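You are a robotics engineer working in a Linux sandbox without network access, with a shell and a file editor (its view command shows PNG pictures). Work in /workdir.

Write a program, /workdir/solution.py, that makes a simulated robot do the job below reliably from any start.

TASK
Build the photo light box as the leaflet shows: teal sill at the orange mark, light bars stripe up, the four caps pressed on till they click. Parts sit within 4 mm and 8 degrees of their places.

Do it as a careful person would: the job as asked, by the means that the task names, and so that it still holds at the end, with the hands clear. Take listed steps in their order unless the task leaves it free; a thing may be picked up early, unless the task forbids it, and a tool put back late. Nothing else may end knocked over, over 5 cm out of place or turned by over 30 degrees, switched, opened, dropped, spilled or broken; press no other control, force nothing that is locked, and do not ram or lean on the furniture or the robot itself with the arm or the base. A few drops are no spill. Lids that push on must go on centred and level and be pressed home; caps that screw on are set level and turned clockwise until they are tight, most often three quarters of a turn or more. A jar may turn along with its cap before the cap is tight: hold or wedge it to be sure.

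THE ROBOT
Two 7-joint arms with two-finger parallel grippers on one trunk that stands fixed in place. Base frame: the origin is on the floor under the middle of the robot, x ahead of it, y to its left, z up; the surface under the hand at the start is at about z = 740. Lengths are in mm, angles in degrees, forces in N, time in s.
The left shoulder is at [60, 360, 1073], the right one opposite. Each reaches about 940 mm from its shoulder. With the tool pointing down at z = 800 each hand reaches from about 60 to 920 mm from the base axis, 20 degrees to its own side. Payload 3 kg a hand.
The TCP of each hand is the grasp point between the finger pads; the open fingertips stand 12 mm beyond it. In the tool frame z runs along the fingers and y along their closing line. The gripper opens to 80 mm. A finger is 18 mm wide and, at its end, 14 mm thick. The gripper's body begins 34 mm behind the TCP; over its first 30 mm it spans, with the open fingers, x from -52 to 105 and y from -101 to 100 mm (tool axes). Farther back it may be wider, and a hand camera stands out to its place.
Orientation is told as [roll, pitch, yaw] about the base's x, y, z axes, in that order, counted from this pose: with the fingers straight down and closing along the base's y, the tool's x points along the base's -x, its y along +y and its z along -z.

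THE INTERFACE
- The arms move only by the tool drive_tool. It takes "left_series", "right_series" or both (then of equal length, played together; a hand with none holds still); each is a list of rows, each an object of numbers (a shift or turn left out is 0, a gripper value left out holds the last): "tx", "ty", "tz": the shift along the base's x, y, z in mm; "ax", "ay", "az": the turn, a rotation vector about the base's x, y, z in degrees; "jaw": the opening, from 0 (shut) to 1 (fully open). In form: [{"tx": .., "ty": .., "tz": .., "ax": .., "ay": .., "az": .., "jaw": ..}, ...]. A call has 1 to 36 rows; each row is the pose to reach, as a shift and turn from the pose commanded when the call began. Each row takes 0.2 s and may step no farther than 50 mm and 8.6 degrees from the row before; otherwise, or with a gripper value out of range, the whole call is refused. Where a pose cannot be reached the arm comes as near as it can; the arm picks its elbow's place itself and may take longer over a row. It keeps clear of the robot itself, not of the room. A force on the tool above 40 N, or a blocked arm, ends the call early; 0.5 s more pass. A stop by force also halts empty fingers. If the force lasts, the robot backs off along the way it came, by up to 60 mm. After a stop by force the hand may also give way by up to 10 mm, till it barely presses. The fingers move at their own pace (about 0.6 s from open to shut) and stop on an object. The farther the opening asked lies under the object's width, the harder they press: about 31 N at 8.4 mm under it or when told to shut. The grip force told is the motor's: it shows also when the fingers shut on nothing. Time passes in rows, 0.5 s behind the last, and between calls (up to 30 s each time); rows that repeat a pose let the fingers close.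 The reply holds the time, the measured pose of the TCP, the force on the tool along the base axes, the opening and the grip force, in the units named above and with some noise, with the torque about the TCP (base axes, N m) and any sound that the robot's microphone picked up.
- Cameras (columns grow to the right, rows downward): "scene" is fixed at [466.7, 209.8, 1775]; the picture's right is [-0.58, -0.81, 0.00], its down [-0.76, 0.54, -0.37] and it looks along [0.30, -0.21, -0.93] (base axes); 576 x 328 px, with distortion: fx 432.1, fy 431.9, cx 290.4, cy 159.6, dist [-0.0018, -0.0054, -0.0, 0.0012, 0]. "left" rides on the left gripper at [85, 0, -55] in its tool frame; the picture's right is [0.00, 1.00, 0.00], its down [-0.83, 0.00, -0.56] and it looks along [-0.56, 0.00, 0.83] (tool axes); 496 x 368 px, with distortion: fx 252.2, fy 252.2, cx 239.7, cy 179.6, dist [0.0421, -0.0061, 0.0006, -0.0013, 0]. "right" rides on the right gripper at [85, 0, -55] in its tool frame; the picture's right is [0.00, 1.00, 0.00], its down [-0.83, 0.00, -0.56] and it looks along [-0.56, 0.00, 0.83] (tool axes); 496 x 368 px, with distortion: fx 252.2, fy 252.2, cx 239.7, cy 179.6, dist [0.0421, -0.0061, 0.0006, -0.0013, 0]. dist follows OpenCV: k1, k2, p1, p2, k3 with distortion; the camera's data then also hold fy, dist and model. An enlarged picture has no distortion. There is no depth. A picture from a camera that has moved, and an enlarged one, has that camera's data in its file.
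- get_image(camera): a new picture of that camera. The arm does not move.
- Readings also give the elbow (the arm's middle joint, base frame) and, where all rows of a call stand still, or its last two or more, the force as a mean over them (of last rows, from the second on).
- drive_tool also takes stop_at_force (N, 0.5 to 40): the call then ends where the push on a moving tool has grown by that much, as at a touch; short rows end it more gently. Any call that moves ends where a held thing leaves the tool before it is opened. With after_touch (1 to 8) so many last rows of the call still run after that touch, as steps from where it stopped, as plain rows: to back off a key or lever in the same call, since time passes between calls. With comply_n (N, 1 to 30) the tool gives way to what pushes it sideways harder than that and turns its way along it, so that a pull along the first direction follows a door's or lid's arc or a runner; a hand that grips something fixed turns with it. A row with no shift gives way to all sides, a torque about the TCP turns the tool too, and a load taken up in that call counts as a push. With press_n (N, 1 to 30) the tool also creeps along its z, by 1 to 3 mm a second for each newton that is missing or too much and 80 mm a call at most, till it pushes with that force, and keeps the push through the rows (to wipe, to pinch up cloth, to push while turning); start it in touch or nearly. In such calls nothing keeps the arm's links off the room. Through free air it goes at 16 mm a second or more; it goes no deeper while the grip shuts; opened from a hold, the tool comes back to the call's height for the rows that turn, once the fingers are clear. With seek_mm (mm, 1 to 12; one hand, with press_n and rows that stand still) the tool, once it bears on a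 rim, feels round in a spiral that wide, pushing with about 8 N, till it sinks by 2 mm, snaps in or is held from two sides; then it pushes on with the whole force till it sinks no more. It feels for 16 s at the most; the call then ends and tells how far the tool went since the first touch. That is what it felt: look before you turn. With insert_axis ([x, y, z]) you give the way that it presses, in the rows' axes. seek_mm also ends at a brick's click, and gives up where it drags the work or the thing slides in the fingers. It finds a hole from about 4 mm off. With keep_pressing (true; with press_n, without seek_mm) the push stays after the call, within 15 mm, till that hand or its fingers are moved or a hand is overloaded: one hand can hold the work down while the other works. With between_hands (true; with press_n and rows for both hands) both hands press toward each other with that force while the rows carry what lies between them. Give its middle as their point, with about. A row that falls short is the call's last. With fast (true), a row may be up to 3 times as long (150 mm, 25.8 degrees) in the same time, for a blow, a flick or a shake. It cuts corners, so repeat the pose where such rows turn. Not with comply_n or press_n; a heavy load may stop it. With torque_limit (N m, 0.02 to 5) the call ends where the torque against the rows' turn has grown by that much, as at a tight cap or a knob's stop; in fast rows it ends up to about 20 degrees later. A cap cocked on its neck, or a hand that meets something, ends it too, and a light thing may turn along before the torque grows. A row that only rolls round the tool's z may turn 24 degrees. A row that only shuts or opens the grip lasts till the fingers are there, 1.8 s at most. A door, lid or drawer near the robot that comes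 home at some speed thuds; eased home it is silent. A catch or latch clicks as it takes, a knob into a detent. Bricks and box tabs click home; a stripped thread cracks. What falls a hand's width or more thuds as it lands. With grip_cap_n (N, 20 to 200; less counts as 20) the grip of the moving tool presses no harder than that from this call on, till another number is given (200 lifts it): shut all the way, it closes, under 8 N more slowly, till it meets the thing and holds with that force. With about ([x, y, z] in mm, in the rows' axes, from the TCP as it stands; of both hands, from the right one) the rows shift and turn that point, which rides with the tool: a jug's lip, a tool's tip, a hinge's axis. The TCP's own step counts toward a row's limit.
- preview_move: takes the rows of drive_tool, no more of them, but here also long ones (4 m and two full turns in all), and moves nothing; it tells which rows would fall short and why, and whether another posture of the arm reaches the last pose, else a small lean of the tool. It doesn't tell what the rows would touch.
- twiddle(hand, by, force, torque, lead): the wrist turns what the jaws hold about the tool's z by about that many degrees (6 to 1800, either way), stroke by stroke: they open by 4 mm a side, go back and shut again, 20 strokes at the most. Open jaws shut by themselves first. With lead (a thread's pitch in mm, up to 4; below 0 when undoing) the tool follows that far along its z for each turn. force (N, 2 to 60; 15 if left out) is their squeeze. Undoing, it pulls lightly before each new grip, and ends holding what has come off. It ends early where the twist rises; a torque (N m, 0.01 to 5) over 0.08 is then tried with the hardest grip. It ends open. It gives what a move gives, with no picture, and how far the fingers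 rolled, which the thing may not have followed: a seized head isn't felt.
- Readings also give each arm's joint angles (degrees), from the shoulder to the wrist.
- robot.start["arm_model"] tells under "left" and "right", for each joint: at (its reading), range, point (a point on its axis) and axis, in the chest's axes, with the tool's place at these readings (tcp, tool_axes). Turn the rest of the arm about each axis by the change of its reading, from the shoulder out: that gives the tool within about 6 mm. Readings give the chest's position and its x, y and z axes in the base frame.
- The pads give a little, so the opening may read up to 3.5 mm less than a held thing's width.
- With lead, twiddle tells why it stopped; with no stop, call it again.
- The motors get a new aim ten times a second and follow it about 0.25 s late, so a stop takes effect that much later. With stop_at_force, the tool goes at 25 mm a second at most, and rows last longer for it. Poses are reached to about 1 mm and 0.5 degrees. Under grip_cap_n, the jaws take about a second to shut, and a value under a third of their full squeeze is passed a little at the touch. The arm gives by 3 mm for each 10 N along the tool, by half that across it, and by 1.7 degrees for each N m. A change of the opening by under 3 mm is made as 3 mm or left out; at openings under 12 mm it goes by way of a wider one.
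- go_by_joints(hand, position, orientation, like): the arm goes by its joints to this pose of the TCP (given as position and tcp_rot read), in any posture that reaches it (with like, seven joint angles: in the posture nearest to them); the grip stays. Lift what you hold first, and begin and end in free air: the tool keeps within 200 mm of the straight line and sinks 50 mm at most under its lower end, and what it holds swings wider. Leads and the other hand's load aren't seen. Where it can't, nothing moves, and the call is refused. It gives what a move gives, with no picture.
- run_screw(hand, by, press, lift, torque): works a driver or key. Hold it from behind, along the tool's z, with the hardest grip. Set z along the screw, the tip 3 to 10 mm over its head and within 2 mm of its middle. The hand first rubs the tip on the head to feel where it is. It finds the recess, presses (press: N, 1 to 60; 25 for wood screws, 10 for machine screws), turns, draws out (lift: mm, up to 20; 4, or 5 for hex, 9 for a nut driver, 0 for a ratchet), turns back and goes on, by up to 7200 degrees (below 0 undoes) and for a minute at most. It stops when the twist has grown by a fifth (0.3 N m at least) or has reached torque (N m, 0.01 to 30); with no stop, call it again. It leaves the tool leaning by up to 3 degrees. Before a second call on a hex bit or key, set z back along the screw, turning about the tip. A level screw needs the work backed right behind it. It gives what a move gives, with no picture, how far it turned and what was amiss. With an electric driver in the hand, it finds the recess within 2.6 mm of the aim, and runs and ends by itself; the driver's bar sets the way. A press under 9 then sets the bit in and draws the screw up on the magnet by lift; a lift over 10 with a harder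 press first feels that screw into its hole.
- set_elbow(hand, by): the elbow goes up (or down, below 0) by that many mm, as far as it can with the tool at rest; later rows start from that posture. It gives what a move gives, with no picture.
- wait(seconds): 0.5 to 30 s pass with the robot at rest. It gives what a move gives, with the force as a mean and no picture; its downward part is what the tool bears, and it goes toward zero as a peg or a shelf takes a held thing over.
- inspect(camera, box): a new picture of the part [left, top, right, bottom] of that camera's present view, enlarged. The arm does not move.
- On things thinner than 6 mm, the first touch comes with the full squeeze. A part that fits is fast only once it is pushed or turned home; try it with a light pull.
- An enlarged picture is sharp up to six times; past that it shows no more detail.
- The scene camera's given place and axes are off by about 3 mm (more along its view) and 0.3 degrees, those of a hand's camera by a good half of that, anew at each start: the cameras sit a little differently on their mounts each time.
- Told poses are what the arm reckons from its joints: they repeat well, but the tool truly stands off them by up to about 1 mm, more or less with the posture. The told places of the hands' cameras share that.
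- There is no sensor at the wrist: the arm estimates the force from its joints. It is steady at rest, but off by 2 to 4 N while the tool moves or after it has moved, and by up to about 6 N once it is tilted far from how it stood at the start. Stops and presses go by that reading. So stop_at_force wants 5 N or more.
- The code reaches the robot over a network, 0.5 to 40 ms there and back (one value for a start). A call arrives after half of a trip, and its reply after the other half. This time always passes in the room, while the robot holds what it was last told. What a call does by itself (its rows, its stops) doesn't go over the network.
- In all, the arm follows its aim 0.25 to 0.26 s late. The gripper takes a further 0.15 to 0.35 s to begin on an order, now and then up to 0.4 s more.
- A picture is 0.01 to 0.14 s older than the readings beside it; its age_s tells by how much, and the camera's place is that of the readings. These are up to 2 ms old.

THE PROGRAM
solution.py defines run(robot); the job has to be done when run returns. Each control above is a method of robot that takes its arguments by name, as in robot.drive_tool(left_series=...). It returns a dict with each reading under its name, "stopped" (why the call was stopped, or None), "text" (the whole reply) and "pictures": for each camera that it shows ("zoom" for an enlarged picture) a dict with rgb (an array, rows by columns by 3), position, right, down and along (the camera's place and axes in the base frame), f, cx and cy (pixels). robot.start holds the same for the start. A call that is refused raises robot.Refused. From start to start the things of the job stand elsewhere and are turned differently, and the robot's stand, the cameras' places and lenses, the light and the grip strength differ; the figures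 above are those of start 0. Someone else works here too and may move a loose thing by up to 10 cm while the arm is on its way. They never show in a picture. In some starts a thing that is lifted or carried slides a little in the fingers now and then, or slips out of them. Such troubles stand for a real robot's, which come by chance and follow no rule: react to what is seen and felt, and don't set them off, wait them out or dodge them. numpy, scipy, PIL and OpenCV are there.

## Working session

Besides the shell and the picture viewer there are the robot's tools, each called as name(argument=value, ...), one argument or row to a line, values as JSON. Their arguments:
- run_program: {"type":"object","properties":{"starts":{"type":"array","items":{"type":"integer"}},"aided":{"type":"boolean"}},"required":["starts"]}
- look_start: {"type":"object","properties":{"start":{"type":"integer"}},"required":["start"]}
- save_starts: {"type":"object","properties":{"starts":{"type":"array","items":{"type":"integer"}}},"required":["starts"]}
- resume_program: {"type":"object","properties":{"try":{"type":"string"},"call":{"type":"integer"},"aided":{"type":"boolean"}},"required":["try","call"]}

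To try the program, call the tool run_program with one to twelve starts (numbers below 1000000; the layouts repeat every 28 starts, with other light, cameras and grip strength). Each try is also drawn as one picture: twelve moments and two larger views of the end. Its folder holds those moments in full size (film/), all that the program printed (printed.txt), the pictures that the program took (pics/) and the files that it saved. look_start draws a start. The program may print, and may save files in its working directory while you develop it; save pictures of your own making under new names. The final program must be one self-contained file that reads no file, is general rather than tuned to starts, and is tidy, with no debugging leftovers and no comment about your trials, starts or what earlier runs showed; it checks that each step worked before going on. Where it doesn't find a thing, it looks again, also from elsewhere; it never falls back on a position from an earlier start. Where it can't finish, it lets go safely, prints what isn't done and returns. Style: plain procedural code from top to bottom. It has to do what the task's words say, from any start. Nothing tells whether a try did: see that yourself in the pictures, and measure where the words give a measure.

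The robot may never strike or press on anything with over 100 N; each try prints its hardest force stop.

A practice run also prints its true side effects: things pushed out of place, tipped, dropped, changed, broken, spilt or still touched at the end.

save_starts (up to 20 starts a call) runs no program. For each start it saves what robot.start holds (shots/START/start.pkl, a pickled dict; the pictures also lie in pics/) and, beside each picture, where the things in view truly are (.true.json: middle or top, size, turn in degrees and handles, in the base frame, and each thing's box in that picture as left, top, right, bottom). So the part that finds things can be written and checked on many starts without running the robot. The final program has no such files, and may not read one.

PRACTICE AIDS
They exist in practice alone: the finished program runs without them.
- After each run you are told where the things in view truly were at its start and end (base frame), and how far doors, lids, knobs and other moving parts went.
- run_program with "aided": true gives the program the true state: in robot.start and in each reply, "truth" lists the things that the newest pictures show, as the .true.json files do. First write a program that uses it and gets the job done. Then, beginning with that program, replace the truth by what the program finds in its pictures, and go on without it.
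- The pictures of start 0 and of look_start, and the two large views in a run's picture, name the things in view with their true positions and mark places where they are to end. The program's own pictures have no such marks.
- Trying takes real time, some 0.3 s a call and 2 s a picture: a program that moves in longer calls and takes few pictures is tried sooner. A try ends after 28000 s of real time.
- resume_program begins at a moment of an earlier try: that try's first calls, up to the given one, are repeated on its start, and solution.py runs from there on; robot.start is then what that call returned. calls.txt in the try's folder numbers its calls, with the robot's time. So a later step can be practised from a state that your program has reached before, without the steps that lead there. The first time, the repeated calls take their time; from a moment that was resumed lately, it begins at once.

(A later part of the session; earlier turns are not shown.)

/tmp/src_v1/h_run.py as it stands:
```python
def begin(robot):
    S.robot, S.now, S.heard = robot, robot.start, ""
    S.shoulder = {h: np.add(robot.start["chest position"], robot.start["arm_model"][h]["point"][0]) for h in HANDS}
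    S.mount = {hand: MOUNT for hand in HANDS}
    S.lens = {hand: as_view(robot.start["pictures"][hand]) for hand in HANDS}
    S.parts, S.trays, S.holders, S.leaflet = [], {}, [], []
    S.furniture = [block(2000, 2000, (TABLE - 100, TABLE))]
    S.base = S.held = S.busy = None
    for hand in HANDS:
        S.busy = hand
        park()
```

```bash
cd /workdir; grep -v "^  fit" runs/033_start63/log.txt | cut -c1-130 | head -24; for c in $(grep DRAG runs/033_start63/log.txt | head -7 | awk '{print $NF}'); do awk -v c=$c '$1>=c+3 && $1<=c+5' runs/033_start63/joints.txt | sed 's/\] \[/ | /g' | cut -d'|' -f1,4; echo; done
```

```text
DRAG plinth right by [14.38 26.33  0.  ] open 80 tooltilt 0 call 67
  STOP 72 stopped in row 11 (right hand): the force on the tool changed by as much as was asked
PRINT plinth open 80 tilt 0 dir in tool [-1.    0.02  0.  ] moved 15 aside -1 tilt 0
DRAG plinth right by [-24.85 -16.8    0.  ] open 80 tooltilt 0 call 81
  STOP 86 stopped in row 11 (right hand): the force on the tool changed by as much as was asked
PRINT plinth open 80 tilt 0 dir in tool [ 0.83 -0.56 -0.  ] moved 9 aside 0 tilt 0
DRAG plinth left by [ 19.77 -22.56   0.  ] open 0 tooltilt 0 call 95
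  STOP 99 stopped in row 11 (left hand): the force on the tool changed by as much as was asked
  STOP 100 stopped in row 4 (left hand): the force on the tool passed its limit at 40 N (the readings are from after the stop)
PRINT plinth open 0 tilt 0 dir in tool [-0.66 -0.75  0.  ] moved 4 aside 0 tilt 0
DRAG plinth right by [-17.46 -24.39   0.  ] open 80 tooltilt 0 call 108
  STOP 113 stopped in row 12 (right hand): the force on the tool changed by as much as was asked
PRINT plinth open 80 tilt 0 dir in tool [-0.08 -1.    0.  ] moved 14 aside -1 tilt 0
DRAG plinth right by [ 20.85 -21.57   0.  ] open 80 tooltilt 18 call 122
  STOP 127 stopped in row 11 (right hand): the force on the tool changed by as much as was asked
PRINT plinth open 80 tilt 18 dir in tool [-0.38 -0.9  -0.21] moved 2 aside 1 tilt 0
DRAG cap right by [  8.43 -28.79   0.  ] open 80 tooltilt 18 call 137
  STOP 141 stopped in row 11 (right hand): the force on the tool changed by as much as was asked
PRINT cap open 80 tilt 18 dir in tool [ 0.65 -0.7   0.3 ] moved 0 aside 1 tilt 0
DRAG roof right by [ 4.1  29.72  0.  ] open 80 tooltilt 0 call 149
  STOP 153 stopped in row 11 (right hand): the force on the tool changed by as much as was asked
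PRINT roof open 80 tilt 0 dir in tool [-0.21 -0.98  0.  ] moved 16 aside 0 tilt 0
DRAG roof right by [ -2.8  -29.87   0.  ] open 0 tooltilt 18 call 161
  STOP 165 stopped in row 12 (right hand): the force on the tool changed by as much as was asked
70 drive_tool [546.2, 121.9, 830.8 | 0.0, -2.3, 0.1] 79.9
71 drive_tool [546.4, 121.4, 794.2 | 0.9, -1.3, 3.3] 79.9
72 drive_tool [545.9, 121.5, 781.9 | -0.4, -0.5, 1.7] 79.9

84 drive_tool [585.0, 70.5, 832.4 | -0.2, -3.5, 1.0] 79.9
85 drive_tool [587.4, 70.1, 793.9 | 0.3, -1.0, 2.3] 79.9
86 drive_tool [587.5, 70.3, 781.8 | -0.4, -0.1, 2.4] 79.9

98 drive_tool [578.8, 112.6, 793.8 | -1.9, 0.4, -0.6] 0.0
99 drive_tool [579.0, 112.7, 782.3 | -2.6, -0.7, -0.7] 0.0
100 drive_tool [583.4, 107.9, 782.1 | -1.9, -1.2, -1.3] 0.0

111 drive_tool [551.9, 73.5, 832.2 | -0.3, -1.7, -0.2] 79.9
112 drive_tool [551.8, 73.3, 793.5 | 0.2, -1.0, 2.0] 79.9
113 drive_tool [552.6, 73.8, 781.9 | 0.3, -0.7, 2.9] 79.9

125 drive_tool [580.3, 58.3, 830.1 | -0.6, -1.8, 0.2] 79.9
126 drive_tool [581.2, 58.1, 792.5 | -0.1, -1.2, 2.0] 79.9
127 drive_tool [581.8, 58.6, 779.6 | -0.4, -1.4, 1.8] 79.9

140 drive_tool [743.4, -366.7, 795.4 | 0.0, -1.1, 1.2] 79.9
141 drive_tool [744.0, -366.4, 783.8 | -1.5, -0.1, 1.4] 79.9
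142 drive_tool [753.1, -394.4, 778.7 | -2.3, 1.9, 3.8] 79.9

152 drive_tool [787.4, -498.8, 779.2 | -1.3, -1.8, 0.5] 79.9
153 drive_tool [787.7, -499.0, 767.5 | -1.1, -1.4, 1.7] 79.9
154 drive_tool [792.2, -471.0, 767.3 | -2.2, -6.9, 7.0] 79.5
```

```bash
cd /workdir && wc -l src/*.py && cat src/a_geom.py src/b_parts.py
```

```text
   116 src/a_geom.py
   168 src/b_parts.py
   140 src/c_fit.py
   253 src/d_arm.py
   325 src/e_look.py
   209 src/e_lost.py
   295 src/f_plan.py
   488 src/g_build.py
   123 src/h_run.py
  2117 total
from itertools import product
from types import SimpleNamespace

import cv2
import numpy as np
from scipy.optimize import least_squares
from scipy.spatial.transform import Rotation

# ---------------------------------------------------------------- poses and solids
# A pose is a 4 x 4 matrix. A solid is (pose of its middle, half sizes, whether it is round).

UP = np.array([0.0, 0.0, 1.0])


def pose(place=(0, 0, 0), turn=(0, 0, 0)):
    T = np.eye(4)
    T[:3, :3] = cv2.Rodrigues(np.radians(np.array(turn, float)))[0]
    T[:3, 3] = place
    return T


def flat(place, yaw=0.0):
    return pose(place, (0, 0, yaw))


def raised(T, height, way=UP):
    T = np.array(T)
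    T[..., :3, 3] += height * way
    return T


def inv(T):
    return np.linalg.inv(T)


def put(T, points):
    return np.asarray(points, float) @ T[:3, :3].T + T[:3, 3]


def turn_of(T):
    return Rotation.from_matrix(T[:3, :3]).as_rotvec(degrees=True)


def yaw_of(T):
    return np.degrees(np.arctan2(T[1, 0], T[0, 0]))


def tilt_of(T):
    return np.degrees(np.arccos(np.clip(T[2, 2], -1, 1)))


def norm(v):
    return np.linalg.norm(v, axis=-1)


def unit(v):
    return v / np.maximum(norm(v), 1e-9)[..., None]


def dot(a, b):
    return (a * b).sum(-1, keepdims=True)


def wrap(angle):
    return (angle + 180) % 360 - 180


def block(x, y, z):
    """A box from its three ranges; a single number stands for a range about zero."""
    ends = np.array([(-r, r) if np.isscalar(r) else sorted(r) for r in (x, y, z)], float)
    return pose(ends.mean(1)), (ends[:, 1] - ends[:, 0]) / 2, False


def drum(radius, z):
    return block(radius, radius, z)[:2] + (True,)


def moved(T, solids):
    return [(T @ at, half, is_round) for at, half, is_round in solids]


def gaps(poses, halves, solids):
    """For each set of boxes (poses: sets x boxes x 4 x 4), its least gap to the solids, up to 30 mm."""
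    least = np.full(len(poses), 30.0)
    if not solids:
        return least
    others, sizes = np.array([s[0] for s in solids]), np.array([s[1] for s in solids])
    extent = np.einsum("pbij,bj->pbi", np.abs(poses[..., :3, :3]), halves)[:, :, None]
    extent = extent + np.einsum("sij,sj->si", np.abs(others[:, :3, :3]), sizes)
    apart = poses[:, :, None, :3, 3] - others[:, :3, 3]
    p, b, s = np.nonzero((np.abs(apart) - extent).max(-1) < 30)
    mine, theirs = poses[p, b, :3, :3].transpose(0, 2, 1), others[s, :3, :3].transpose(0, 2, 1)
    axes = np.concatenate([mine, theirs, np.cross(mine[:, :, None], theirs[:, None]).reshape(-1, 9, 3)], 1)
    axes = axes / np.maximum(norm(axes), 1e-3)[..., None]
    gap = np.abs(axes @ apart[p, b, s][..., None]) - np.abs(axes @ mine.transpose(0, 2, 1)) @ halves[b][..., None]
    gap -= np.abs(axes @ theirs.transpose(0, 2, 1)) @ sizes[s][..., None]
    np.minimum.at(least, p, gap[..., 0].max(1, initial=-99))
    return least


def hidden(eye, points, solids, grow):
    """Which of the points lie behind one of the solids, grown by that much."""
    out = np.zeros(len(points), bool)
    for at, half, is_round in solids:
        start = (eye - at[:3, 3]) @ at[:3, :3]
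        way = (points - eye) @ at[:3, :3] + 1e-9
        ends = np.stack([(-half - grow - start) / way, (half + grow - start) / way])
        enter, leave = ends.min(0).max(1), ends.max(0).min(1)
        if is_round:
            a, b = (way[:, :2] ** 2).sum(1), way[:, :2] @ start[:2]
            root = np.sqrt(np.maximum(b * b - a * (start[:2] @ start[:2] - (half[0] + grow) ** 2), 0))
            enter, leave = np.maximum(enter, (-b - root) / a), np.minimum(leave, (-b + root) / a)
        out |= np.maximum(enter, 0) < np.minimum(leave, 1)
    return out


# ---------------------------------------------------------------- the kit
# Each part has its origin in the middle of its underside, z up and x along its length. An outline gives,
# for an eye in that frame, rows of (edge point, edge direction) and the solids that may hide them.

TABLE = 740.0
FELT = TABLE + 8
DECK = 32.0             # the top of the base
PITCH = 75.0            # from the middle of the base to a socket, along each side
SHOULDER = 131.7        # the length of a post without its pin
POST_LENGTH = 159.0
SOCKET_DEPTH = 26.0
POST_TOP = DECK - SOCKET_DEPTH + SHOULDER
SIGNS = (-1, 1)


def line(a, b, count):
    a, b = np.array(a, float), np.array(b, float)
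    return np.c_[a + (b - a) * (np.arange(count)[:, None] + 0.5) / count, np.tile(unit(b - a), (count, 1))]


def rectangle(x, y, z, counts, trim, middle=(0, 0)):
    rows = np.vstack([line((trim - x, s * y, z), (x - trim, s * y, z), counts[0]) for s in SIGNS]
                     + [line((s * x, trim - y, z), (s * x, y - trim, z), counts[1]) for s in SIGNS])
    return rows + np.r_[middle, 0, 0, 0, 0]


def ring(radius, z, count, x=0.0):
    t = np.arange(count) * 2 * np.pi / count
    return np.c_[x + radius * np.cos(t), radius * np.sin(t), np.full(count, z), -np.sin(t), np.cos(t), 0 * t]


def flanks(radius, z, count, eye):
    """The two lines along which the eye sees an upright cylinder end."""
    angles = np.arctan2(eye[1], eye[0]) + np.arccos(radius / max(norm(eye[:2]), radius)) * np.array(SIGNS)
    return np.vstack([line((x, y, z[0]), (x, y, z[1]), count)
                      for x, y in zip(radius * np.cos(angles), radius * np.sin(angles))])


def all_round(rows):
    return np.vstack([np.c_[put(T, rows[:, :3]), put(T, rows[:, 3:])]
                      for T in (flat((0, 0, 0), yaw) for yaw in (0, 90, 180, 270))])


def fixed(rows, solids=()):
    return lambda eye: (np.vstack(rows), solids)


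def facing(rim, eye):
    """Which points of a rectangle about the origin lie over a side that the eye sees."""
    return dot(rim[:, :2] * (1 - np.abs(rim[:, 3:5])), eye[:2] - rim[:, :2])[:, 0] > 0


SOCKET_EDGES = rectangle(9.5, 9.5, DECK, (8, 8), 1.2, (PITCH, PITCH))
BASE_EDGES = [all_round(SOCKET_EDGES), line((-87.1, -48, DECK), (-87.1, 48, DECK), 20),
              *(line((-93.5, s * 49.75, DECK), (-88, s * 49.75, DECK), 3) for s in SIGNS)]
POST_EDGES = all_round(np.vstack(
    [line((9, 9, 3), (9, 9, SHOULDER - 2), 30), line((4.5, -1.8, SHOULDER), (4.5, 1.8, SHOULDER), 3)]
    + [rows for s in SIGNS for rows in (line((9, s * 2.3, 3), (9, s * 2.3, SHOULDER - 2), 16),
                                        line((9, s * 2.8, SHOULDER), (9, s * 8.5, SHOULDER), 5),
                                        line((5, s * 2.3, SHOULDER), (8.5, s * 2.3, SHOULDER), 3),
                                        line((9, s * 2.8, 0), (9, s * 8.5, 0), 6))]))
POST_BODY = [block((i * 2.3, i * 9), (j * 2.3, j * 9), (0, SHOULDER)) for i in SIGNS for j in SIGNS] + [
    block(4.5, 4.5, (0, SHOULDER)), drum(4, (SHOULDER, POST_LENGTH - 2.3))]


def base_outline(eye):
    rim = rectangle(95, 95, DECK, (36, 36), 9)
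    return np.vstack(BASE_EDGES + [rim[~facing(rim, eye)]]), ()


def pin_outline(eye):
    return np.vstack([ring(1.75, POST_LENGTH, 8), ring(4, POST_LENGTH - 2.3, 20),
                      flanks(4, (SHOULDER + 2, POST_LENGTH - 3), 9, eye)]), POST_BODY


def post_outline(eye):
    return np.vstack([POST_EDGES, pin_outline(eye)[0]]), POST_BODY


def round_outline(radius, top_radius, foot, rim, top, hole=4.5):
    return lambda eye: (np.vstack([ring(top_radius, top, 36), ring(radius, rim, 36), ring(radius, foot, 36),
                                   ring(hole, foot, 24), flanks(radius, (foot + 1, rim - 1), 6, eye)]),
                        [drum(radius, (foot, rim))])


def slab_outline(height):
    return fixed([rectangle(69.45, 1.5, z, (24, 30), 0.4) for z in (0, height)]
                 + [line((i * 69.45, j * 1.5, 1), (i * 69.45, j * 1.5, height - 1), 14) for i in SIGNS for j in SIGNS],
                 [block(69.45, 1.5, (0, height))])


def beam_outline(height, above=(), below=()):
    """The edges of the face that the eye sees, with the marks on it; from the side, also the other face's near edge."""
    def outline(eye):
        z, marks = (height, above) if eye[2] > height / 2 else (0, below)
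        rows = [rectangle(87, 11, z, (36, 8), 4), ring(4.7, z, 20, PITCH), ring(4.7, z, 20, -PITCH), *marks]
        if abs(eye[1]) > 1.5 * abs(eye[2]):
            rows.append(line((-83, 11 * np.sign(eye[1]), height - z), (83, 11 * np.sign(eye[1]), height - z), 36))
        return np.vstack(rows), ()
    return outline


def plinth_outline(eye):
    return np.vstack([ring(24, 22, 48), ring(26, 22, 48), ring(27, 0, 48), flanks(27, (1, 20), 6, eye)]), [drum(26.8, (0, 21))]


def roof_outline(eye):
    rows, knob = round_outline(11, 9.1, 14, 23.7, 26)(eye)
    rim = rectangle(84, 62, 8, (30, 24), 2)
    rim[facing(rim, eye), 2] = 5
    return np.vstack([rim, rows[36:]]), knob


def kind(outline, solids, width, grip_height, turns, rest, tips):
    """width and grip_height: where the pads take it; turns: how many turns about z look alike;
    rest: its height on the tray; tips: its points that have to meet something."""
    return SimpleNamespace(outline=outline, solids=solids, width=width, grip_height=grip_height, turns=turns,
                           rest=rest, tips=np.array(tips, float))


MIDDLE, ENDS, HOLES = [(0, 0, 0)], [(-69.5, 0, 0), (69.5, 0, 0)], [(-PITCH, 0, 0), (PITCH, 0, 0)]
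KINDS = dict(
    base=kind(base_outline, [block(95, 95, (0, DECK)), drum(5, (DECK, 44))], 10, 42, 1, TABLE, MIDDLE),
    plinth=kind(plinth_outline, [drum(27, (0, 22))], 54, 15, 24, FELT, MIDDLE),
    post=kind(post_outline, [block(9, 9, (0, SHOULDER)), drum(4, (SHOULDER, POST_LENGTH))], 18, 125, 4, FELT, MIDDLE),
    backdrop=kind(slab_outline(105), [block(69.5, 1.5, (0, 105))], 3, 95, 2, FELT, ENDS),
    diffuser=kind(slab_outline(105), [block(69.5, 1.5, (0, 105))], 3, 95, 2, FELT, ENDS),
    sill=kind(slab_outline(28), [block(69.5, 1.5, (0, 28))], 3, 19, 2, FELT, ENDS),
    rail=kind(beam_outline(8), [block(87, 11, (0, 8))], 22, 4, 2, FELT + 8, HOLES),
    bar=kind(beam_outline(10, [rectangle(40.1, 3, 10, (16, 4), 0.7)], [rectangle(58, 6, 0, (20, 4), 0.7)]),
             [block(87, 11, (0, 10))], 22, 5, 2, FELT + 8, HOLES),
    cap=kind(round_outline(9, 7, 0.2, 12, 14), [drum(9, (0, 14))], 18, 10, 24, FELT, MIDDLE),
    roof=kind(roof_outline, [block(84, 62, (5, 8)), drum(11, (8, 26))], 22, 20, 2, FELT,
              [(-84, 0, 0), (84, 0, 0)]))
SLABS = ("backdrop", "diffuser", "sill")
BEAMS = ("rail", "bar")

# The two trays, each named for the parts in its first two rests. x runs from the first rest to the back.
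TRAYS = dict(
    rail=dict(x=(-20, 290), y=(-173, 107), loose=dict(plinth=1),
              holds=[("rail", 0, 0), ("rail", 52, 0), ("sill", 100.4, 21), ("diffuser", 150.4, 21),
                     ("diffuser", 205.4, 21), ("backdrop", 260.4, 21), ("post", 190, -146), ("post", 260, -146)]),
    bar=dict(x=(-20, 290), y=(-140, 140), loose=dict(cap=4, roof=1),
             holds=[("bar", 0, 0), ("bar", 52, 0), ("post", 190, 112), ("post", 260, 112)]))


def holder_solids(name):
    if name == "post":
        return [block(15, 15, (0, 17))]
    if name in SLABS:
        return [block((s * 38, s * 53), 8, (0, 11)) for s in SIGNS]
    return [block((s * 38, s * 54), 10, (0, 8)) for s in SIGNS]


# The leaflet's steps: each kind of part and its places. The base's x runs from the orange mark to the back.
CORNERS = [(i * PITCH, j * PITCH) for i in SIGNS for j in SIGNS]
STEPS = [("plinth", [flat((0, 0, DECK))]),
         ("post", [flat((x, y, DECK - SOCKET_DEPTH)) for x, y in CORNERS]),
         ("backdrop", [flat((PITCH, 0, DECK), 90)]),
         ("diffuser", [flat((0, s * PITCH, DECK)) for s in SIGNS]),
         ("sill", [flat((-PITCH, 0, DECK), 90)]),
         ("rail", [flat((0, s * PITCH, POST_TOP)) for s in SIGNS]),
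         ("bar", [flat((s * PITCH, 0, POST_TOP + 8), 90) for s in SIGNS]),
         ("cap", [flat((x, y, POST_TOP + 18)) for x, y in CORNERS]),
         ("roof", [flat((0, 0, POST_TOP + 3), 90)])]
LATEST = dict(plinth="backdrop", backdrop="rail", diffuser="rail")     # the step before which such a part has to be in
```

```bash
cd /workdir && cat src/d_arm.py src/h_run.py
```

```text
# ---------------------------------------------------------------- the arms

HANDS = ("left", "right")
SIDE = dict(left=1, right=-1)
DOWN = pose(turn=(0, 180, 0))           # the tool pointing down, its camera on the -x side
PAD = 3.2                               # the middle of the pads lies so far beyond the TCP
PAD_TIP = 8.8                           # and the fingertips so far beyond that
STRETCH_LIMIT = 712.0                   # from shoulder to wrist
TWIST_LIMIT = 158.0                     # the last joint, from the middle of its range
PALM = [block(23, 103, (-34, -60)), block(32, 103, (-60, -104)), block((-53, -30), 16, (-44, -84)),
        (pose((94, 0, -67), (0, -34, 0)), np.array([13.0, 14, 13]), False),
        (pose((56, 0, -84), (0, -22, 0)), np.array([32.0, 7, 6]), False),
        block(45, 45, (-104, -255)), block(28, 92, (-104, -160))]

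S = SimpleNamespace()                   # what is known of the robot and the things in this run


class Trouble(Exception):
    """A step did not work out."""


class Stuck(Trouble):
    """A part lies where no hand can take it."""


def act(name, **arguments):
    try:
        reply = getattr(S.robot, name)(**arguments)
    except S.robot.Refused as refusal:
        raise Trouble(f"{name} was refused: {refusal}") from None
    if "left_position" in reply:
        S.now = reply
    S.heard += [text for text in reply["text"].splitlines() if text.startswith("heard")]
    return reply


def tool(hand):
    T = pose(S.now[hand + "_position"])
    T[:3, :3] = Rotation.from_euler("xyz", S.now[hand + "_tcp_rot"], degrees=True).as_matrix()
    return T @ DOWN


def opening(hand):
    return S.now[hand + "_grip_width"]


def other_hand(hand):
    return HANDS[hand == "left"]


def thickness(part, in_hand):
    """How thick the part is between the pads."""
    half = KINDS[part.kind].solids[0][1]
    return 2 * half[np.abs(in_hand[1, :3]).argmax()] if part.kind in SLABS + BEAMS else KINDS[part.kind].width


def holding(hand, in_hand=None):
    return opening(hand) > max(thickness(S.held, S.held.in_hand if in_hand is None else in_hand) - 4, 1)


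def finger_solids(width):
    return [solid for s in SIGNS for solid in (
        block(9.5, (s * (width / 2 - 1), s * (width / 2 + 14.5)), (-6, 12)),
        block(11, (s * (width / 2 + 5), s * (width / 2 + 21)), (-6, -16)),
        block(11, (s * (width / 2 + 8), s * (width / 2 + 27)), (-16, -34)))]


def posture(hand, tools):
    """For tool poses, with the elbow up: the arm's stretch, the last joint's twist, the wrist and the forearm."""
    z = tools[:, :3, 2]
    hub = tools[:, :3, 3] - 207 * z - S.shoulder[hand]
    forearm = unit(hub)
    for _ in range(3):
        outward = unit(forearm - dot(forearm, z) * z)
        wrist = hub - 88 * outward
        span, way = norm(wrist), unit(wrist)
        dip = np.arccos(np.clip((393 ** 2 + span ** 2 - 327 ** 2) / (786 * span), -1, 1))[:, None] + 0.21
        forearm = np.cos(dip) * way + np.sin(dip) * unit(way[:, 2:] * way - UP)
    x = tools[:, :3, 0]
    twist = np.degrees(np.arctan2(dot(np.cross(outward, x), z), -dot(outward, x)))[:, 0]
    return span, wrap(twist + 45 * SIDE[hand]), wrist + S.shoulder[hand], way


def arm_boxes(hand, tools, solids):
    """The boxes of the solids that ride on the tool, and of the wrist and forearm, at these tool poses."""
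    _, _, wrist, way = posture(hand, tools)
    link = np.tile(np.eye(4), (len(tools), 1, 1))
    along = unit(way - 0.2 * UP)
    across = unit(np.cross(UP, along))
    link[:, :3] = np.stack([along, across, np.cross(along, across), wrist - 90 * along], -1)
    poses = np.concatenate([tools[:, None] @ np.array([s[0] for s in solids]), link[:, None]], 1)
    return poses, np.array([s[1] for s in solids] + [(155, 75, 58)])


def part_solids(leave_out=()):
    return [solid for part in S.parts if not (part.lost or any(part is other for other in (S.held, *leave_out)))
            for solid in moved(part.at, KINDS[part.kind].solids)]


def carried(hand):
    return moved(S.held.in_hand, KINDS[S.held.kind].solids) if S.held and hand == S.busy else []


def clearance(hand, tools, width, load=(), leave_out=()):
    """How far the arm and its load stay from everything else at each of these tool poses."""
    other = other_hand(hand)
    poses, halves = arm_boxes(other, (parking(other) if other == S.busy else tool(other))[None], PALM)
    room = S.furniture + part_solids(leave_out) + [(at, half + 15, False) for at, half in zip(poses[0], halves)]
    return gaps(*arm_boxes(hand, np.array(tools), PALM + finger_solids(width) + list(load)), room)


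def in_reach(hand, tools, spare=0.0):
    span, twist, _, _ = posture(hand, np.array(tools))
    return (span < STRETCH_LIMIT - spare) & (np.abs(twist) < TWIST_LIMIT - spare)


def drawn_in(hand, T):
    """The pose, shifted toward the shoulder as far as it takes to be well in reach."""
    inward = pose(4 * unit((S.shoulder[hand] - T[:3, 3]) * (1, 1, 0)))
    while posture(hand, T[None])[0][0] > STRETCH_LIMIT - 8:
        T = inward @ T
    return T


def coordinates(hand, T):
    """Place, tilt and yaw of a tool pose; the yaw is counted the way that the wrist can turn."""
    axis = np.cross(-UP, T[:3, 2])
    tilt = unit(axis) * np.degrees(np.arctan2(norm(axis), -T[2, 2]))
    _, twist, _, way = posture(hand, T[None])
    about = np.degrees(np.arctan2(way[0, 1], way[0, 0])) + twist[0] - 45 * SIDE[hand]
    return np.r_[T[:3, 3], tilt[:2], about + wrap(yaw_of(pose(turn=-tilt) @ T @ DOWN) - about)]


def between(hand, start, end, step, eased=True):
    """Tool poses from start to end, at most step mm apart."""
    a, b = coordinates(hand, start), coordinates(hand, end)
    rows = max(norm(b[:3] - a[:3]) / step, (norm(b[3:5] - a[3:5]) + abs(b[5] - a[5])) / min(8, step), 0.5)
    count = int(np.ceil(rows * 1.3 if eased else rows))
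    t = np.arange(1, count + 1) / count
    t = t - 0.045 * np.sin(2 * np.pi * t) if eased else t
    return [pose(c[:3], (c[3], c[4], 0)) @ flat((0, 0, 0), c[5]) @ DOWN for c in a + t[:, None] * (b - a)]


def drive(hand, poses, **options):
    """Takes the tool through the poses; tells why it stopped early, if it did."""
    start = tool(hand)
    for first in range(0, len(poses), 36):
        rows = [dict(zip(("tx", "ty", "tz", "ax", "ay", "az"),
                         map(float, np.r_[T[:3, 3] - start[:3, 3], turn_of(T @ inv(start))])))
                for T in poses[first:first + 36]]
        reply = act("drive_tool", **{hand + "_series": rows}, **options)
        if S.held and not holding(S.busy):
            raise Trouble(f"the {S.held.kind} slipped out of the fingers")
        if reply["stopped"]:
            return reply["stopped"]
        start = poses[first:first + 36][-1]
    return None


def shift(hand, by, step, **options):
    start = tool(hand)
    return drive(hand, between(hand, start, pose(by) @ start, step, eased=False), **options)


def rest():
    act("wait", seconds=0.5)


def set_opening(hand, width):
    act("drive_tool", **{hand + "_series": [dict(jaw=float(np.clip(width / 80, 0, 1)))] * 2})


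def follow(hand, stops, step):
    """Moves through free air by way of these poses."""
    poses = [tool(hand)]
    for stop in stops:
        poses += between(hand, poses[-1], stop, step) + [stop]
    stopped = drive(hand, poses[1:])
    if stopped:
        raise Trouble(f"the {hand} arm was stopped: {stopped}")
    if norm(tool(hand)[:3, 3] - stops[-1][:3, 3]) > 12 or norm(turn_of(inv(stops[-1]) @ tool(hand))) > 4:
        raise Trouble(f"the {hand} arm fell short")


def route(hand, goal):
    """The poses by way of which the hand gets to the goal with room to spare."""
    start, width, load = tool(hand), opening(hand), carried(hand)
    ends = clearance(hand, [start, goal], width, load)
    options = [[goal]]
    for height in np.arange(max(start[2, 3], goal[2, 3]), 1200, 30):
        over = [drawn_in(hand, raised(T, height - T[2, 3])) for T in (start, goal)]
        options.append([over[0], over[1], goal])
    best, least = None, -np.inf
    for stops in options:
        poses = [start]
        for stop in stops:
            poses += between(hand, poses[-1], stop, 12, eased=False)
        poses = np.array(poses)
        wanted = np.full(len(poses), 22.0)
        for end, gap in zip((start, goal), ends):
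            aside = norm(poses[:, :2, 3] - end[:2, 3]) + 2 * norm(poses[:, :3, 0] - end[:3, 0]) * 50
            wanted = np.minimum(wanted, gap - 1.5 + 0.25 * aside)
        spare = (clearance(hand, poses, width, load) - wanted).min()
        spare = min(spare, STRETCH_LIMIT + 4 - posture(hand, poses[1:])[0].max())
        if spare > least:
            best, least = stops, spare
        if spare >= 0:
            break
    if least < -12:
        raise Trouble(f"the {hand} hand has no free way")
    return best


def parking(hand):
    return flat(S.shoulder[hand], 15 * SIDE[hand]) @ pose((590, 0, 0)) @ DOWN


def twisted(hand):
    return abs(S.now[hand + "_joint angles"][2]) > 25


def park(hand):
    """Takes a hand out of the way, and sets its arm upright again."""
    follow(hand, route(hand, parking(hand)), 42)
    if twisted(hand):
        act("go_by_joints", hand=hand, position=[float(v) for v in parking(hand)[:3, 3]],
            orientation=[0, 0, 15 * SIDE[hand]], like=[-15, 12, 0, 105, 0, 62, 0])
    if hand == S.busy:
        S.busy = None


def travel(hand, goal):
    if S.busy == other_hand(hand):
        park(S.busy)
    S.busy = hand
    follow(hand, route(hand, goal), 30 if S.held else 42)


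def align(hand, goal, points, tolerance):
    """Creeps up on a tool pose till these points of the tool are level with their places to the tolerance."""
    for attempt in range(10):
        now = tool(hand)
        error = put(goal, points) - put(now, points)
        turn = turn_of(goal @ inv(now))
        if norm(error[:, :2]).max() < tolerance * (1 + attempt / 8) and abs(error[:, 2].mean()) < 1 and norm(turn) < 0.7:
            return
        middle = put(now, points).mean(0)
        turn = turn * (1 if norm(turn) > 0.45 else UP * (len(points) > 1))
        step = pose(middle + error.mean(0), turn) @ pose(-middle) @ now
        if drive(hand, between(hand, now, step, 10, eased=False) + [step]):
            raise Trouble(f"the {hand} arm was stopped while lining up")


# ---------------------------------------------------------------- the job

def begin(robot):
    S.robot, S.now, S.heard, S.attempt = robot, robot.start, [], 0
    S.shoulder = {h: np.add(robot.start["chest position"], robot.start["arm_model"][h]["point"][0]) for h in HANDS}
    S.hands, S.mount = HANDS, {hand: MOUNT for hand in HANDS}
    S.lens = {hand: as_view(robot.start["pictures"][hand]) for hand in HANDS}
    S.parts, S.trays, S.holders, S.leaflet = [], {}, [], []
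    S.furniture = [block(2000, 2000, (TABLE - 100, TABLE))]
    S.base = S.held = S.busy = S.plan = None


def park_both():
    for hand in sorted(HANDS, key=lambda hand: hand != S.busy):
        S.busy = hand
        park(hand)


def back_off():
    """After a mishap: notes a part that is gone from the fingers, and lifts the hand clear."""
    hand = S.busy
    if hand is None:
        return
    act("wait", seconds=1.5)
    if S.held and not holding(hand):
        S.held.lost = True
        let_go(hand)
    elif not S.held and opening(hand) < 15:
        set_opening(hand, 26)
    if norm((tool(other_hand(hand)) - parking(other_hand(hand)))[:3, 3]) > 30:
        withdraw(other_hand(hand))
    if tool(hand)[2, 3] < TABLE + 280:
        shift(hand, (40 if S.held else 90) * UP, 8, stop_at_force=25)


def persist(step, *arguments):
    """Does a step; after a mishap it backs off, looks for the base if that has moved, and tries again."""
    for S.attempt in range(12):
        try:
            if S.attempt:
                back_off()
            if S.base and S.base.lost:
                find_base_again()
            return step(*arguments)
        except Stuck:
            raise
        except Trouble as trouble:
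            print(f"Trying again: {trouble}.")
            last = trouble
    raise last


def next_move(name, place):
    """Plans for the parts of a kind as they were last seen or, if no hand gets at them so, after another look."""
    for part in loose(name):
        if part.lost:
            find_again(part)
    if not placed(*KINDS):
        draw_base_near()
    try:
        return choose(loose(name), place)
    except Stuck:
        for part in loose(name):
            find_again(part)
        return choose(loose(name), place)


def install(name, place):
    """Fills one place with a part of that kind."""
    for _ in range(5):
        if not S.held:
            S.plan = next_move(name, place)
            if name == "roof":
                measure_opening(S.plan.hand)
            S.plan.action(S.plan)
        if S.held and S.plan.place is not None:
            return seat(S.plan)
        if S.held:
            set_down(S.busy, S.plan.spot)
    raise Trouble(f"the {name} does not come to lie so that it can be put in")


def build():
    """Goes through the leaflet's steps. A part that others hem in waits till they are in, as long as it still fits."""
    waiting = []
    for name, places in STEPS:
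        for late, place in waiting:
            if LATEST[late] == name:
                persist(install, late, place)
        for place in sorted(places, key=lambda place: -norm((S.base.at @ place)[:2, 3])):
            try:
                persist(install, name, place)
            except Stuck:
                if name not in LATEST:
                    raise
                waiting.append((name, place))


def retire():
    """Puts back what is still in the hand and takes the hands out of the way."""
    if S.held:
        set_down(S.busy, S.held.origin)
    park_both()


def run(robot):
    begin(robot)
    try:
        persist(park_both)
        persist(survey)
        for hand in S.hands:
            persist(calibrate, hand)
        for name in TRAYS:
            persist(take_stock, name)
        build()
        print("The light box is built.")
    except Trouble as trouble:
        left = [name for name, places in STEPS if len(placed(name)) < len(places)]
        print(f"Stopped, as {trouble}. Not yet in place: {', '.join(left)}.")
    try:
        persist(retire)
    except Trouble as trouble:
        print(f"The hands could not be taken out of the way: {trouble}.")
```

```bash
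cd /workdir && cat src/f_plan.py
```

```text
# ---------------------------------------------------------------- choosing a hand and a grip

# How far above its place a part first meets something.
ENTRY = dict(base=0, plinth=12, post=SOCKET_DEPTH, backdrop=POST_TOP - DECK, diffuser=POST_TOP - DECK,
             sill=POST_TOP - DECK, rail=27.5, bar=19.5, cap=9.5, roof=15)
TIPPED = ("plinth", "post", "cap")      # these can be tipped up between the fingers when they have fallen over


def open_width(name, skew=0):
    return KINDS[name].width + (16 if name in SLABS else 14 + abs(skew) / 2)


def hover_height(name):
    return ENTRY[name] + (46 if name in SLABS else 25)


def grip_of(way, skew=0):
    """The tool's pose in the frame of the part that it holds."""
    return way.pads @ pose(turn=(skew, 0, 0)) @ pose(turn=(0, way.lean, 0)) @ DOWN @ pose(-PAD * UP)


def dip_of(lean):
    """How much lower the fingertips' corners come when the tool leans about the pads."""
    return 9.5 * np.sin(np.radians(abs(lean))) - PAD_TIP * (1 - np.cos(np.radians(lean)))


def ways_to_hold(hand, name):
    """The ways to hold a part: where the pads sit, how the tool leans and what that costs in sureness."""
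    tall = name in SLABS or name == "post"
    ways = []
    for lean in (0, -10, 10, -20, 20, -30, 30, -40, 40, -45, 45, -50, 50):
        dip = dip_of(lean)
        for along in (0, -15, 15, -30, 30, -45, 45) if name in SLABS + BEAMS else (0,):
            for higher in (0, 4) if name in SLABS else (0,) if tall else (0, 6 + dip, 9) if name in BEAMS else (dip,):
                for yaw in range(0, 180, 15) if name == "roof" else (0,):
                    ways.append(SimpleNamespace(
                        pads=flat((along, 0, KINDS[name].grip_height + higher), yaw), lean=lean,
                        cost=(lean / (20 if tall else 12)) ** 2 + (along / 30) ** 2 + higher / 4 * (name in SLABS + BEAMS)))
    tools = np.array([grip_of(way) for way in ways])
    room = gaps(tools[:, None] @ np.array([s[0] for s in PALM]), np.array([s[1] for s in PALM]), KINDS[name].solids)
    for way, T in zip(ways, tools):
        view = foreseen(hand, T)
        way.cost += 3 * (not inside(view, project(view, KINDS[name].tips), 12).any())
    return [way for way, gap in zip(ways, room) if gap > 2]


def strain(hand, tools, heights):
    """What it costs the arm to stand at these heights above these tool poses."""
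    cost = np.zeros(len(tools))
    for height in heights:
        span, twist, _, _ = posture(hand, raised(tools, height))
        here = (np.maximum(span - STRETCH_LIMIT + 30, 0) / 20) ** 2 + (np.maximum(np.abs(twist) - 135, 0) / 15) ** 2
        here += 0.002 * np.abs(twist - 45 * SIDE[hand])
        cost = np.maximum(cost, np.where((span < STRETCH_LIMIT) & (np.abs(twist) < TWIST_LIMIT - 4), here, np.inf))
    return cost


def way_out(pads):
    """The direction, as near to upward as may be, in which open fingers leave a part from these pads."""
    return unit(UP - pads[..., 2:3, 1] * pads[..., :3, 1])


def crowding(hand, part, tools, heights, out=UP, width=None):
    """What it costs to come so near to other things with open fingers, or to catch another part in shutting them."""
    gap = np.min([clearance(hand, raised(raised(tools, h, out), 4), width or open_width(part.kind), leave_out=[part])
                  for h in heights], 0)
    pads = np.array([pose((0, s * KINDS[part.kind].width / 2, PAD)) for s in SIGNS])
    caught = gaps(raised(tools, min(heights), out)[:, None] @ pads, np.tile((9, 1.5, 9), (2, 1)), part_solids([part])) < -0.5
    return np.where(gap > 3, (np.maximum(12 - gap, 0) / 4) ** 2 + 25 * caught, np.inf)


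def whim(count):
    """Costs drawn by lot, so that a step that has failed is tried in other ways."""
    return np.random.default_rng(S.attempt).uniform(0, 4 * max(S.attempt - 1, 0), count)


def best_turns(hand, part, at, ways, heights, skews=(0,), falls=(0,)):
    """For each way to hold the part at that pose: the least cost, and the turn, skew and fall that give it."""
    turns = KINDS[part.kind].turns
    options = [(flat((0, 0, 0), 360 * k / turns), skew) for k in range(turns) for skew in skews]
    tools = np.array([at @ turn @ grip_of(way, skew) for way in ways for turn, skew in options])
    out = way_out(np.array([at @ turn @ way.pads for way in ways for turn, _ in options]))
    base = np.tile([skew ** 2 / max(1.5 * max(skews), 1) for _, skew in options], len(ways)) + strain(hand, tools, heights)
    base += whim(len(tools))
    base += (tools[:, 2, 1] / 0.15) ** 2 * (turns == 24)
    costs = np.full((len(tools), len(falls)), np.inf)
    usable = np.isfinite(base) & (tools[:, 2, 2] < -0.5)
    for column, fall in enumerate(falls if usable.any() else ()):
        costs[usable, column] = base[usable] + fall / 3 + 3 * (fall > 0) + crowding(
            hand, part, tools[usable], {max(h, fall) for h in heights}, out[usable], open_width(part.kind, max(skews)))
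    costs = costs.reshape(len(ways), -1)
    return costs.min(1), [options[i // len(falls)] + (falls[i % len(falls)],) for i in costs.argmin(1)]


def plan_for(hand, part, place, afresh=False):
    """The best way for that hand to bring the part to a place on the base: from where it is, or from a fresh grip."""
    name = part.kind
    ways = ways_to_hold(hand, name)
    skews = (0, -4, 4, -8, 8, -12, 12, -16, 16) if name in SLABS else (0,)
    falls = (0, 5, 10, 15, 20, 25, 30, 40, 50) if name in SLABS else (0,)
    top = hover_height(name)
    pick_cost, picks = best_turns(hand, part, part.at, ways, (0, 30, 60), skews)
    place_cost, places = best_turns(hand, part, S.base.at @ place, ways, (0, top / 2, top), falls=falls)
    cost = np.array([way.cost for way in ways]) + (0 if afresh else pick_cost) + place_cost
    best = cost.argmin()
    return SimpleNamespace(action=fetch, cost=cost[best], hand=hand, part=part, way=ways[best], pick_turn=picks[best][0],
                           skew=picks[best][1], place=place @ places[best][0], fall=places[best][2], tries=0)


def free_spot(hand, part, grips, pitches=(0,), room=14):
    """The best place on a tray for the part, pitched by one of these angles, that allows these grips; and its cost."""
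    middle, half, _ = KINDS[part.kind].solids[0]
    half = half + (room - 14, 0, 0)
    lies = [pose(turn=(0, pitch, 0)) for pitch in pitches]
    lies = [raised(lie, np.abs(lie[2, :3]) @ half + S.base.at[2, 3] - TABLE) @ inv(middle) for lie in lies]
    spots = []
    for name, tray in S.trays.items():
        low, high = np.array([TRAYS[name]["x"], TRAYS[name]["y"]]).T
        poses = np.array([flat((x, y, 0), yaw) for x in range(low[0], high[0], 22) for y in range(low[1], high[1], 22)
                          for yaw in range(0, 360, 45)])
        poses = (poses[:, None] @ lies).reshape(-1, 4, 4)
        centres, extent = (poses @ middle)[:, :2, 3], np.abs(poses[:, :2, :3]) @ half + 10
        poses = tray @ poses[((centres - extent > low) & (centres + extent < high)).all(1)]
        spots += list(poses[gaps((poses @ middle)[:, None], half[None], S.holders + part_solids([part])) > 14])
    spots = np.reshape(spots, (-1, 4, 4))
    cost = norm(spots[:, :3, 3] - part.at[:3, 3]) / 200 + 1 - (spots @ grips[0])[:, :3, 0] @ (part.at @ grips[0])[:3, 0]
    for grip in grips:
        cost += np.where((spots @ grip)[:, 2, 2] < -0.4, strain(hand, spots @ grip, (0, 60)), np.inf)
    spots, cost = spots[np.isfinite(cost)], cost[np.isfinite(cost)]
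    if not len(spots):
        return part.origin, np.inf
    cost += sum(crowding(hand, part, spots @ grip, (0,)) for grip in grips)
    return spots[cost.argmin()], cost.min()


def fallen(part):
    return tilt_of(part.at) > 50


def slanted(height, lean, back, cost=0, pitches=(0,), then=()):
    """A way to hold a part from any side; pitches: how it is put down; then: the grips that are to follow."""
    return SimpleNamespace(pads=pose(height * UP + put(pose(turn=(0, lean, 0)), back * UP)), lean=lean,
                           cost=cost + back / 3, pitches=pitches, then=list(then))


def ways_to_right(part):
    """The ways to tip a fallen part up by a quarter turn, or else to lay it down where that can be done."""
    post = part.kind == "post"
    height = KINDS["post"].grip_height if post else KINDS[part.kind].solids[0][0][2, 3]
    sides = [(s, back) for s in SIGNS for back in (3, 6, 9, 12)]
    if tilt_of(part.at) > 135:
        ways = [slanted(height, s * 135, back, 0, (-s * 108,)) for s, back in sides]
        return ways + [slanted(height, 180, 3, 30, (180,), [grip_of(slanted(height, -135, 9))])]
    tipping = slanted(height, -55 if post else -45, 9)
    return [slanted(height, s * lean, back, lean / 20, (0,) if post else (-s * 18,))
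            for s, back in sides for lean in ((45, 55, 65) if post else (45,))] + [
        slanted(along, s * lean, back, 30 + abs(lean - 90) / 5, (-s * 90,), [flat((0, 0, 0), 90 + s * 90) @ grip_of(tipping)])
        for s, back in sides for lean in (65, 90, 115) for along in ((70, 30, 115, 15) if post else (height,))]


def plan_to_shift(hand, part, skews=(0,)):
    """The best way for that hand to put the part down in the open, nearer to upright if it has fallen over."""
    ways = ways_to_right(part) if fallen(part) else [
        SimpleNamespace(**vars(way), pitches=(0,), then=[]) for way in ways_to_hold(hand, part.kind)]
    costs, picks = best_turns(hand, part, part.at, ways, (0, 30, 60), skews)
    costs += [way.cost for way in ways]
    best = SimpleNamespace(cost=np.inf)
    for index in np.argsort(costs):
        if costs[index] + 5 >= best.cost:
            break
        spot, cost = free_spot(hand, part, [grip_of(ways[index])] + ways[index].then, ways[index].pitches)
        if costs[index] + cost < best.cost:
            best = SimpleNamespace(action=fetch, cost=costs[index] + cost, hand=hand, part=part, way=ways[index],
                                   pick_turn=picks[index][0], skew=picks[index][1], place=None, spot=spot)
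    return best


def sides_of(name):
    """Frames in the middle of a box-shaped part, turned in all 24 ways, with its half sizes along their axes."""
    middle, half, _ = KINDS[name].solids[0]
    frames = [middle @ pose(turn=turn) for turn in Rotation.create_group("O").as_rotvec(degrees=True)]
    return [(frame, (half @ np.abs(frame[:3, :3])).round(1)) for frame in frames]


def ways_to_grab(part):
    """The ways to take a plate or a beam by any edge from above, with the fingers askew to it if need be."""
    ways = []
    for (frame, (length, width, height)), skew, lean in product(
            sides_of(part.kind), range(-65, 66, 5), (0, -20, 20, -40, 40)):
        askew, plate, lying = pose(turn=(skew, 0, 0)), width < 2, part.at @ frame
        axes, gain = lying @ askew @ pose(turn=(0, lean, 0)), (lying @ askew - lying)[2, 2]
        if width > 15 or axes[2, 2] < 0.55 or (gain < -0.05 if plate else abs(skew) > 30):
            continue
        upright = frame[2, 2] > 0.5 or (frame[2, 2] < -0.5 and part.kind != "bar")
        for along, depth in product(np.unique(np.linspace(-1, 1, 7) * max(length - 14, 0)),
                                    (3, 6) if height < 2 else (7, 12, 17)):
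            edge, slant = frame @ pose((along, 0, height)), (depth + dip_of(lean) + 2) * np.tan(np.radians(skew))
            ways.append(SimpleNamespace(
                edge=edge, skew=skew, lean=lean, depth=depth, upright=upright, rise=2 * height * gain * plate,
                pads=edge @ askew @ pose((0, -slant / 2, PAD_TIP - depth)), opening=2 * width + abs(slant) + 11,
                cost=(skew / (25 if plate else 12)) ** 2 + (lean / 20) ** 2 + (along / 30) ** 2 + 60 / depth + 12 * (not upright)))
    return ways


def plan_to_grab(hand, part, place):
    """The best way for that hand to take a plate or a beam however it lies."""
    best, ways = SimpleNamespace(cost=np.inf), ways_to_grab(part)
    then = plan_for(hand, part, place, afresh=True) if part.kind in SLABS else SimpleNamespace(cost=0)
    tools = np.array([part.at @ grip_of(way) for way in ways])
    costs = strain(hand, tools, (0, 60)) + [way.cost + then.cost for way in ways] + whim(len(ways))
    costs[clearance(hand, raised(tools, 4), 10, leave_out=[part]) < -4] = np.inf
    for index in np.argsort(costs):
        way = ways[index]
        if costs[index] >= best.cost:
            break
        if gaps(*arm_boxes(hand, tools[[index]], PALM), moved(part.at, KINDS[part.kind].solids))[0] > 3:
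            cost = costs[index] + crowding(hand, part, tools[[index]], (0, 25), way_out(part.at @ way.pads), way.opening)[0]
            if cost < best.cost:
                best = SimpleNamespace(action=salvage, cost=cost, hand=hand, part=part, way=way, place=None, spot=part.at,
                                       then=then)
    return best


def plan_to_take(parts, place):
    """The plan to right a fallen part, else to bring one to the place, else to get one out of where it lies badly."""
    standing = [part for part in parts if not fallen(part)]
    for some, planner in (([part for part in parts if fallen(part) and part.kind in TIPPED], plan_to_shift),
                          (standing, lambda hand, part: plan_for(hand, part, place)),
                          ([part for part in standing if part.kind not in SLABS], plan_to_shift),
                          ([part for part in parts if part.kind == "post"],
                           lambda hand, part: plan_to_shift(hand, part, (-20, 20, -40, 40))),
                          ([part for part in parts if part.kind in SLABS + BEAMS],
                           lambda hand, part: plan_to_grab(hand, part, place))):
        plans = [planner(hand, part) for hand in S.hands for part in some]
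        if any(np.isfinite(plan.cost) for plan in plans):
            return min(plans, key=lambda plan: plan.cost)
    return None


def ways_to_touch(part):
    """The ways to rest both fingertips, or one of an open hand, on top of the part; the best first."""
    solid = KINDS[part.kind].solids[0]
    points, normals = skin(solid, 400)
    points = (0.7 * points + 0.3 * normals * dot(points, normals))[normals @ part.at[2, :3] > 0.8]
    points = put(part.at @ solid[0], points[::len(points) // 16 + 1])
    leans = [(0, 0, 0)] + [put(flat((0, 0, 0), way), (lean, 0, 0)) for lean in (18, 36, 52) for way in range(0, 360, 45)]
    turns = np.array([pose(turn=lean) @ flat((0, 0, 0), yaw) @ DOWN for lean in leans for yaw in range(0, 360, 20)])
    ways = []
    for hand, side in product(S.hands if len(points) else (), (0, -1, 1)):
        tips = (0, 47 * side, PAD + PAD_TIP) - np.clip(10 * turns[:, 2, :3], -1, 1) * (9.5, 7.5 if side else 14.5, 0)
        tools = np.repeat(turns[None], len(points), 0)
        tools[..., :3, 3] = points[:, None] - np.einsum("nij,nj->ni", turns[:, :3, :3], tips)
        cost = np.add.outer(2 * norm((points - points.mean(0)) / solid[1].max()), 10 * (1 + turns[:, 2, 2])).ravel()
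        tools = tools.reshape(-1, 4, 4)
        cost += strain(hand, tools, (0, 50)) + abs(side) + whim(len(tools))
        for height in (6, 25, 50):
            for some in np.array_split(np.flatnonzero(np.isfinite(cost)), 8):
                cost[some[clearance(hand, raised(tools[some], height), 80 * abs(side)) < 4]] = np.inf
        ways += [SimpleNamespace(cost=cost[k], hand=hand, tool=tools[k], opening=80 * abs(side))
                 for k in np.argsort(cost)[:100] if np.isfinite(cost[k])]
    return sorted(ways, key=lambda way: way.cost)


def plan_to_drag(part, place):
    """The plan to draw a part with a fingertip along a free way, to where a hand can take it."""
    start, ways = part.at, ways_to_touch(part)
    middle, half, is_round = KINDS[part.kind].solids[0]
    inward = unit(S.shoulder[nearest_hand(start[:3, 3])] - start[:3, 3])
    shifts = [put(flat((0, 0, 0), way), (length, 0, 0)) for length in (45, 80, 120) for way in range(0, 360, 20)]
    for by in sorted(shifts, key=lambda by: norm(by) / 60 - 2 * unit(by) @ inward):
        path = np.array([pose(t * by) for t in np.linspace(0, 1, 9)])
        room = gaps((path @ raised(start, 3) @ middle)[:, None], half[None] * (1 - 0.2 * is_round * (1 - UP)),
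                    S.furniture + part_solids([part]))
        along = put(inv(S.bench), (path[-1] @ start @ middle)[:3, 3])[0]
        if room.min() < min(room[0], 2) - 1.5 or along < S.front:
            continue
        way = next((way for way in ways if in_reach(way.hand, path @ way.tool).all() and clearance(
            way.hand, raised(path @ way.tool, 2), way.opening, leave_out=[part]).min() > 3), None)
        part.at = pose(0.75 * by) @ start
        helps = way and plan_to_take([part], place)
        part.at = start
        if helps:
            return SimpleNamespace(action=drag, part=part, by=by, **vars(way))
    return None


def choose(parts, place):
    plan = plan_to_take(parts, place)
    for part in parts:
        plan = plan or plan_to_drag(part, place)
    if not plan:
        raise Stuck(f"no hand can get at the {parts[0].kind}")
    return plan
```

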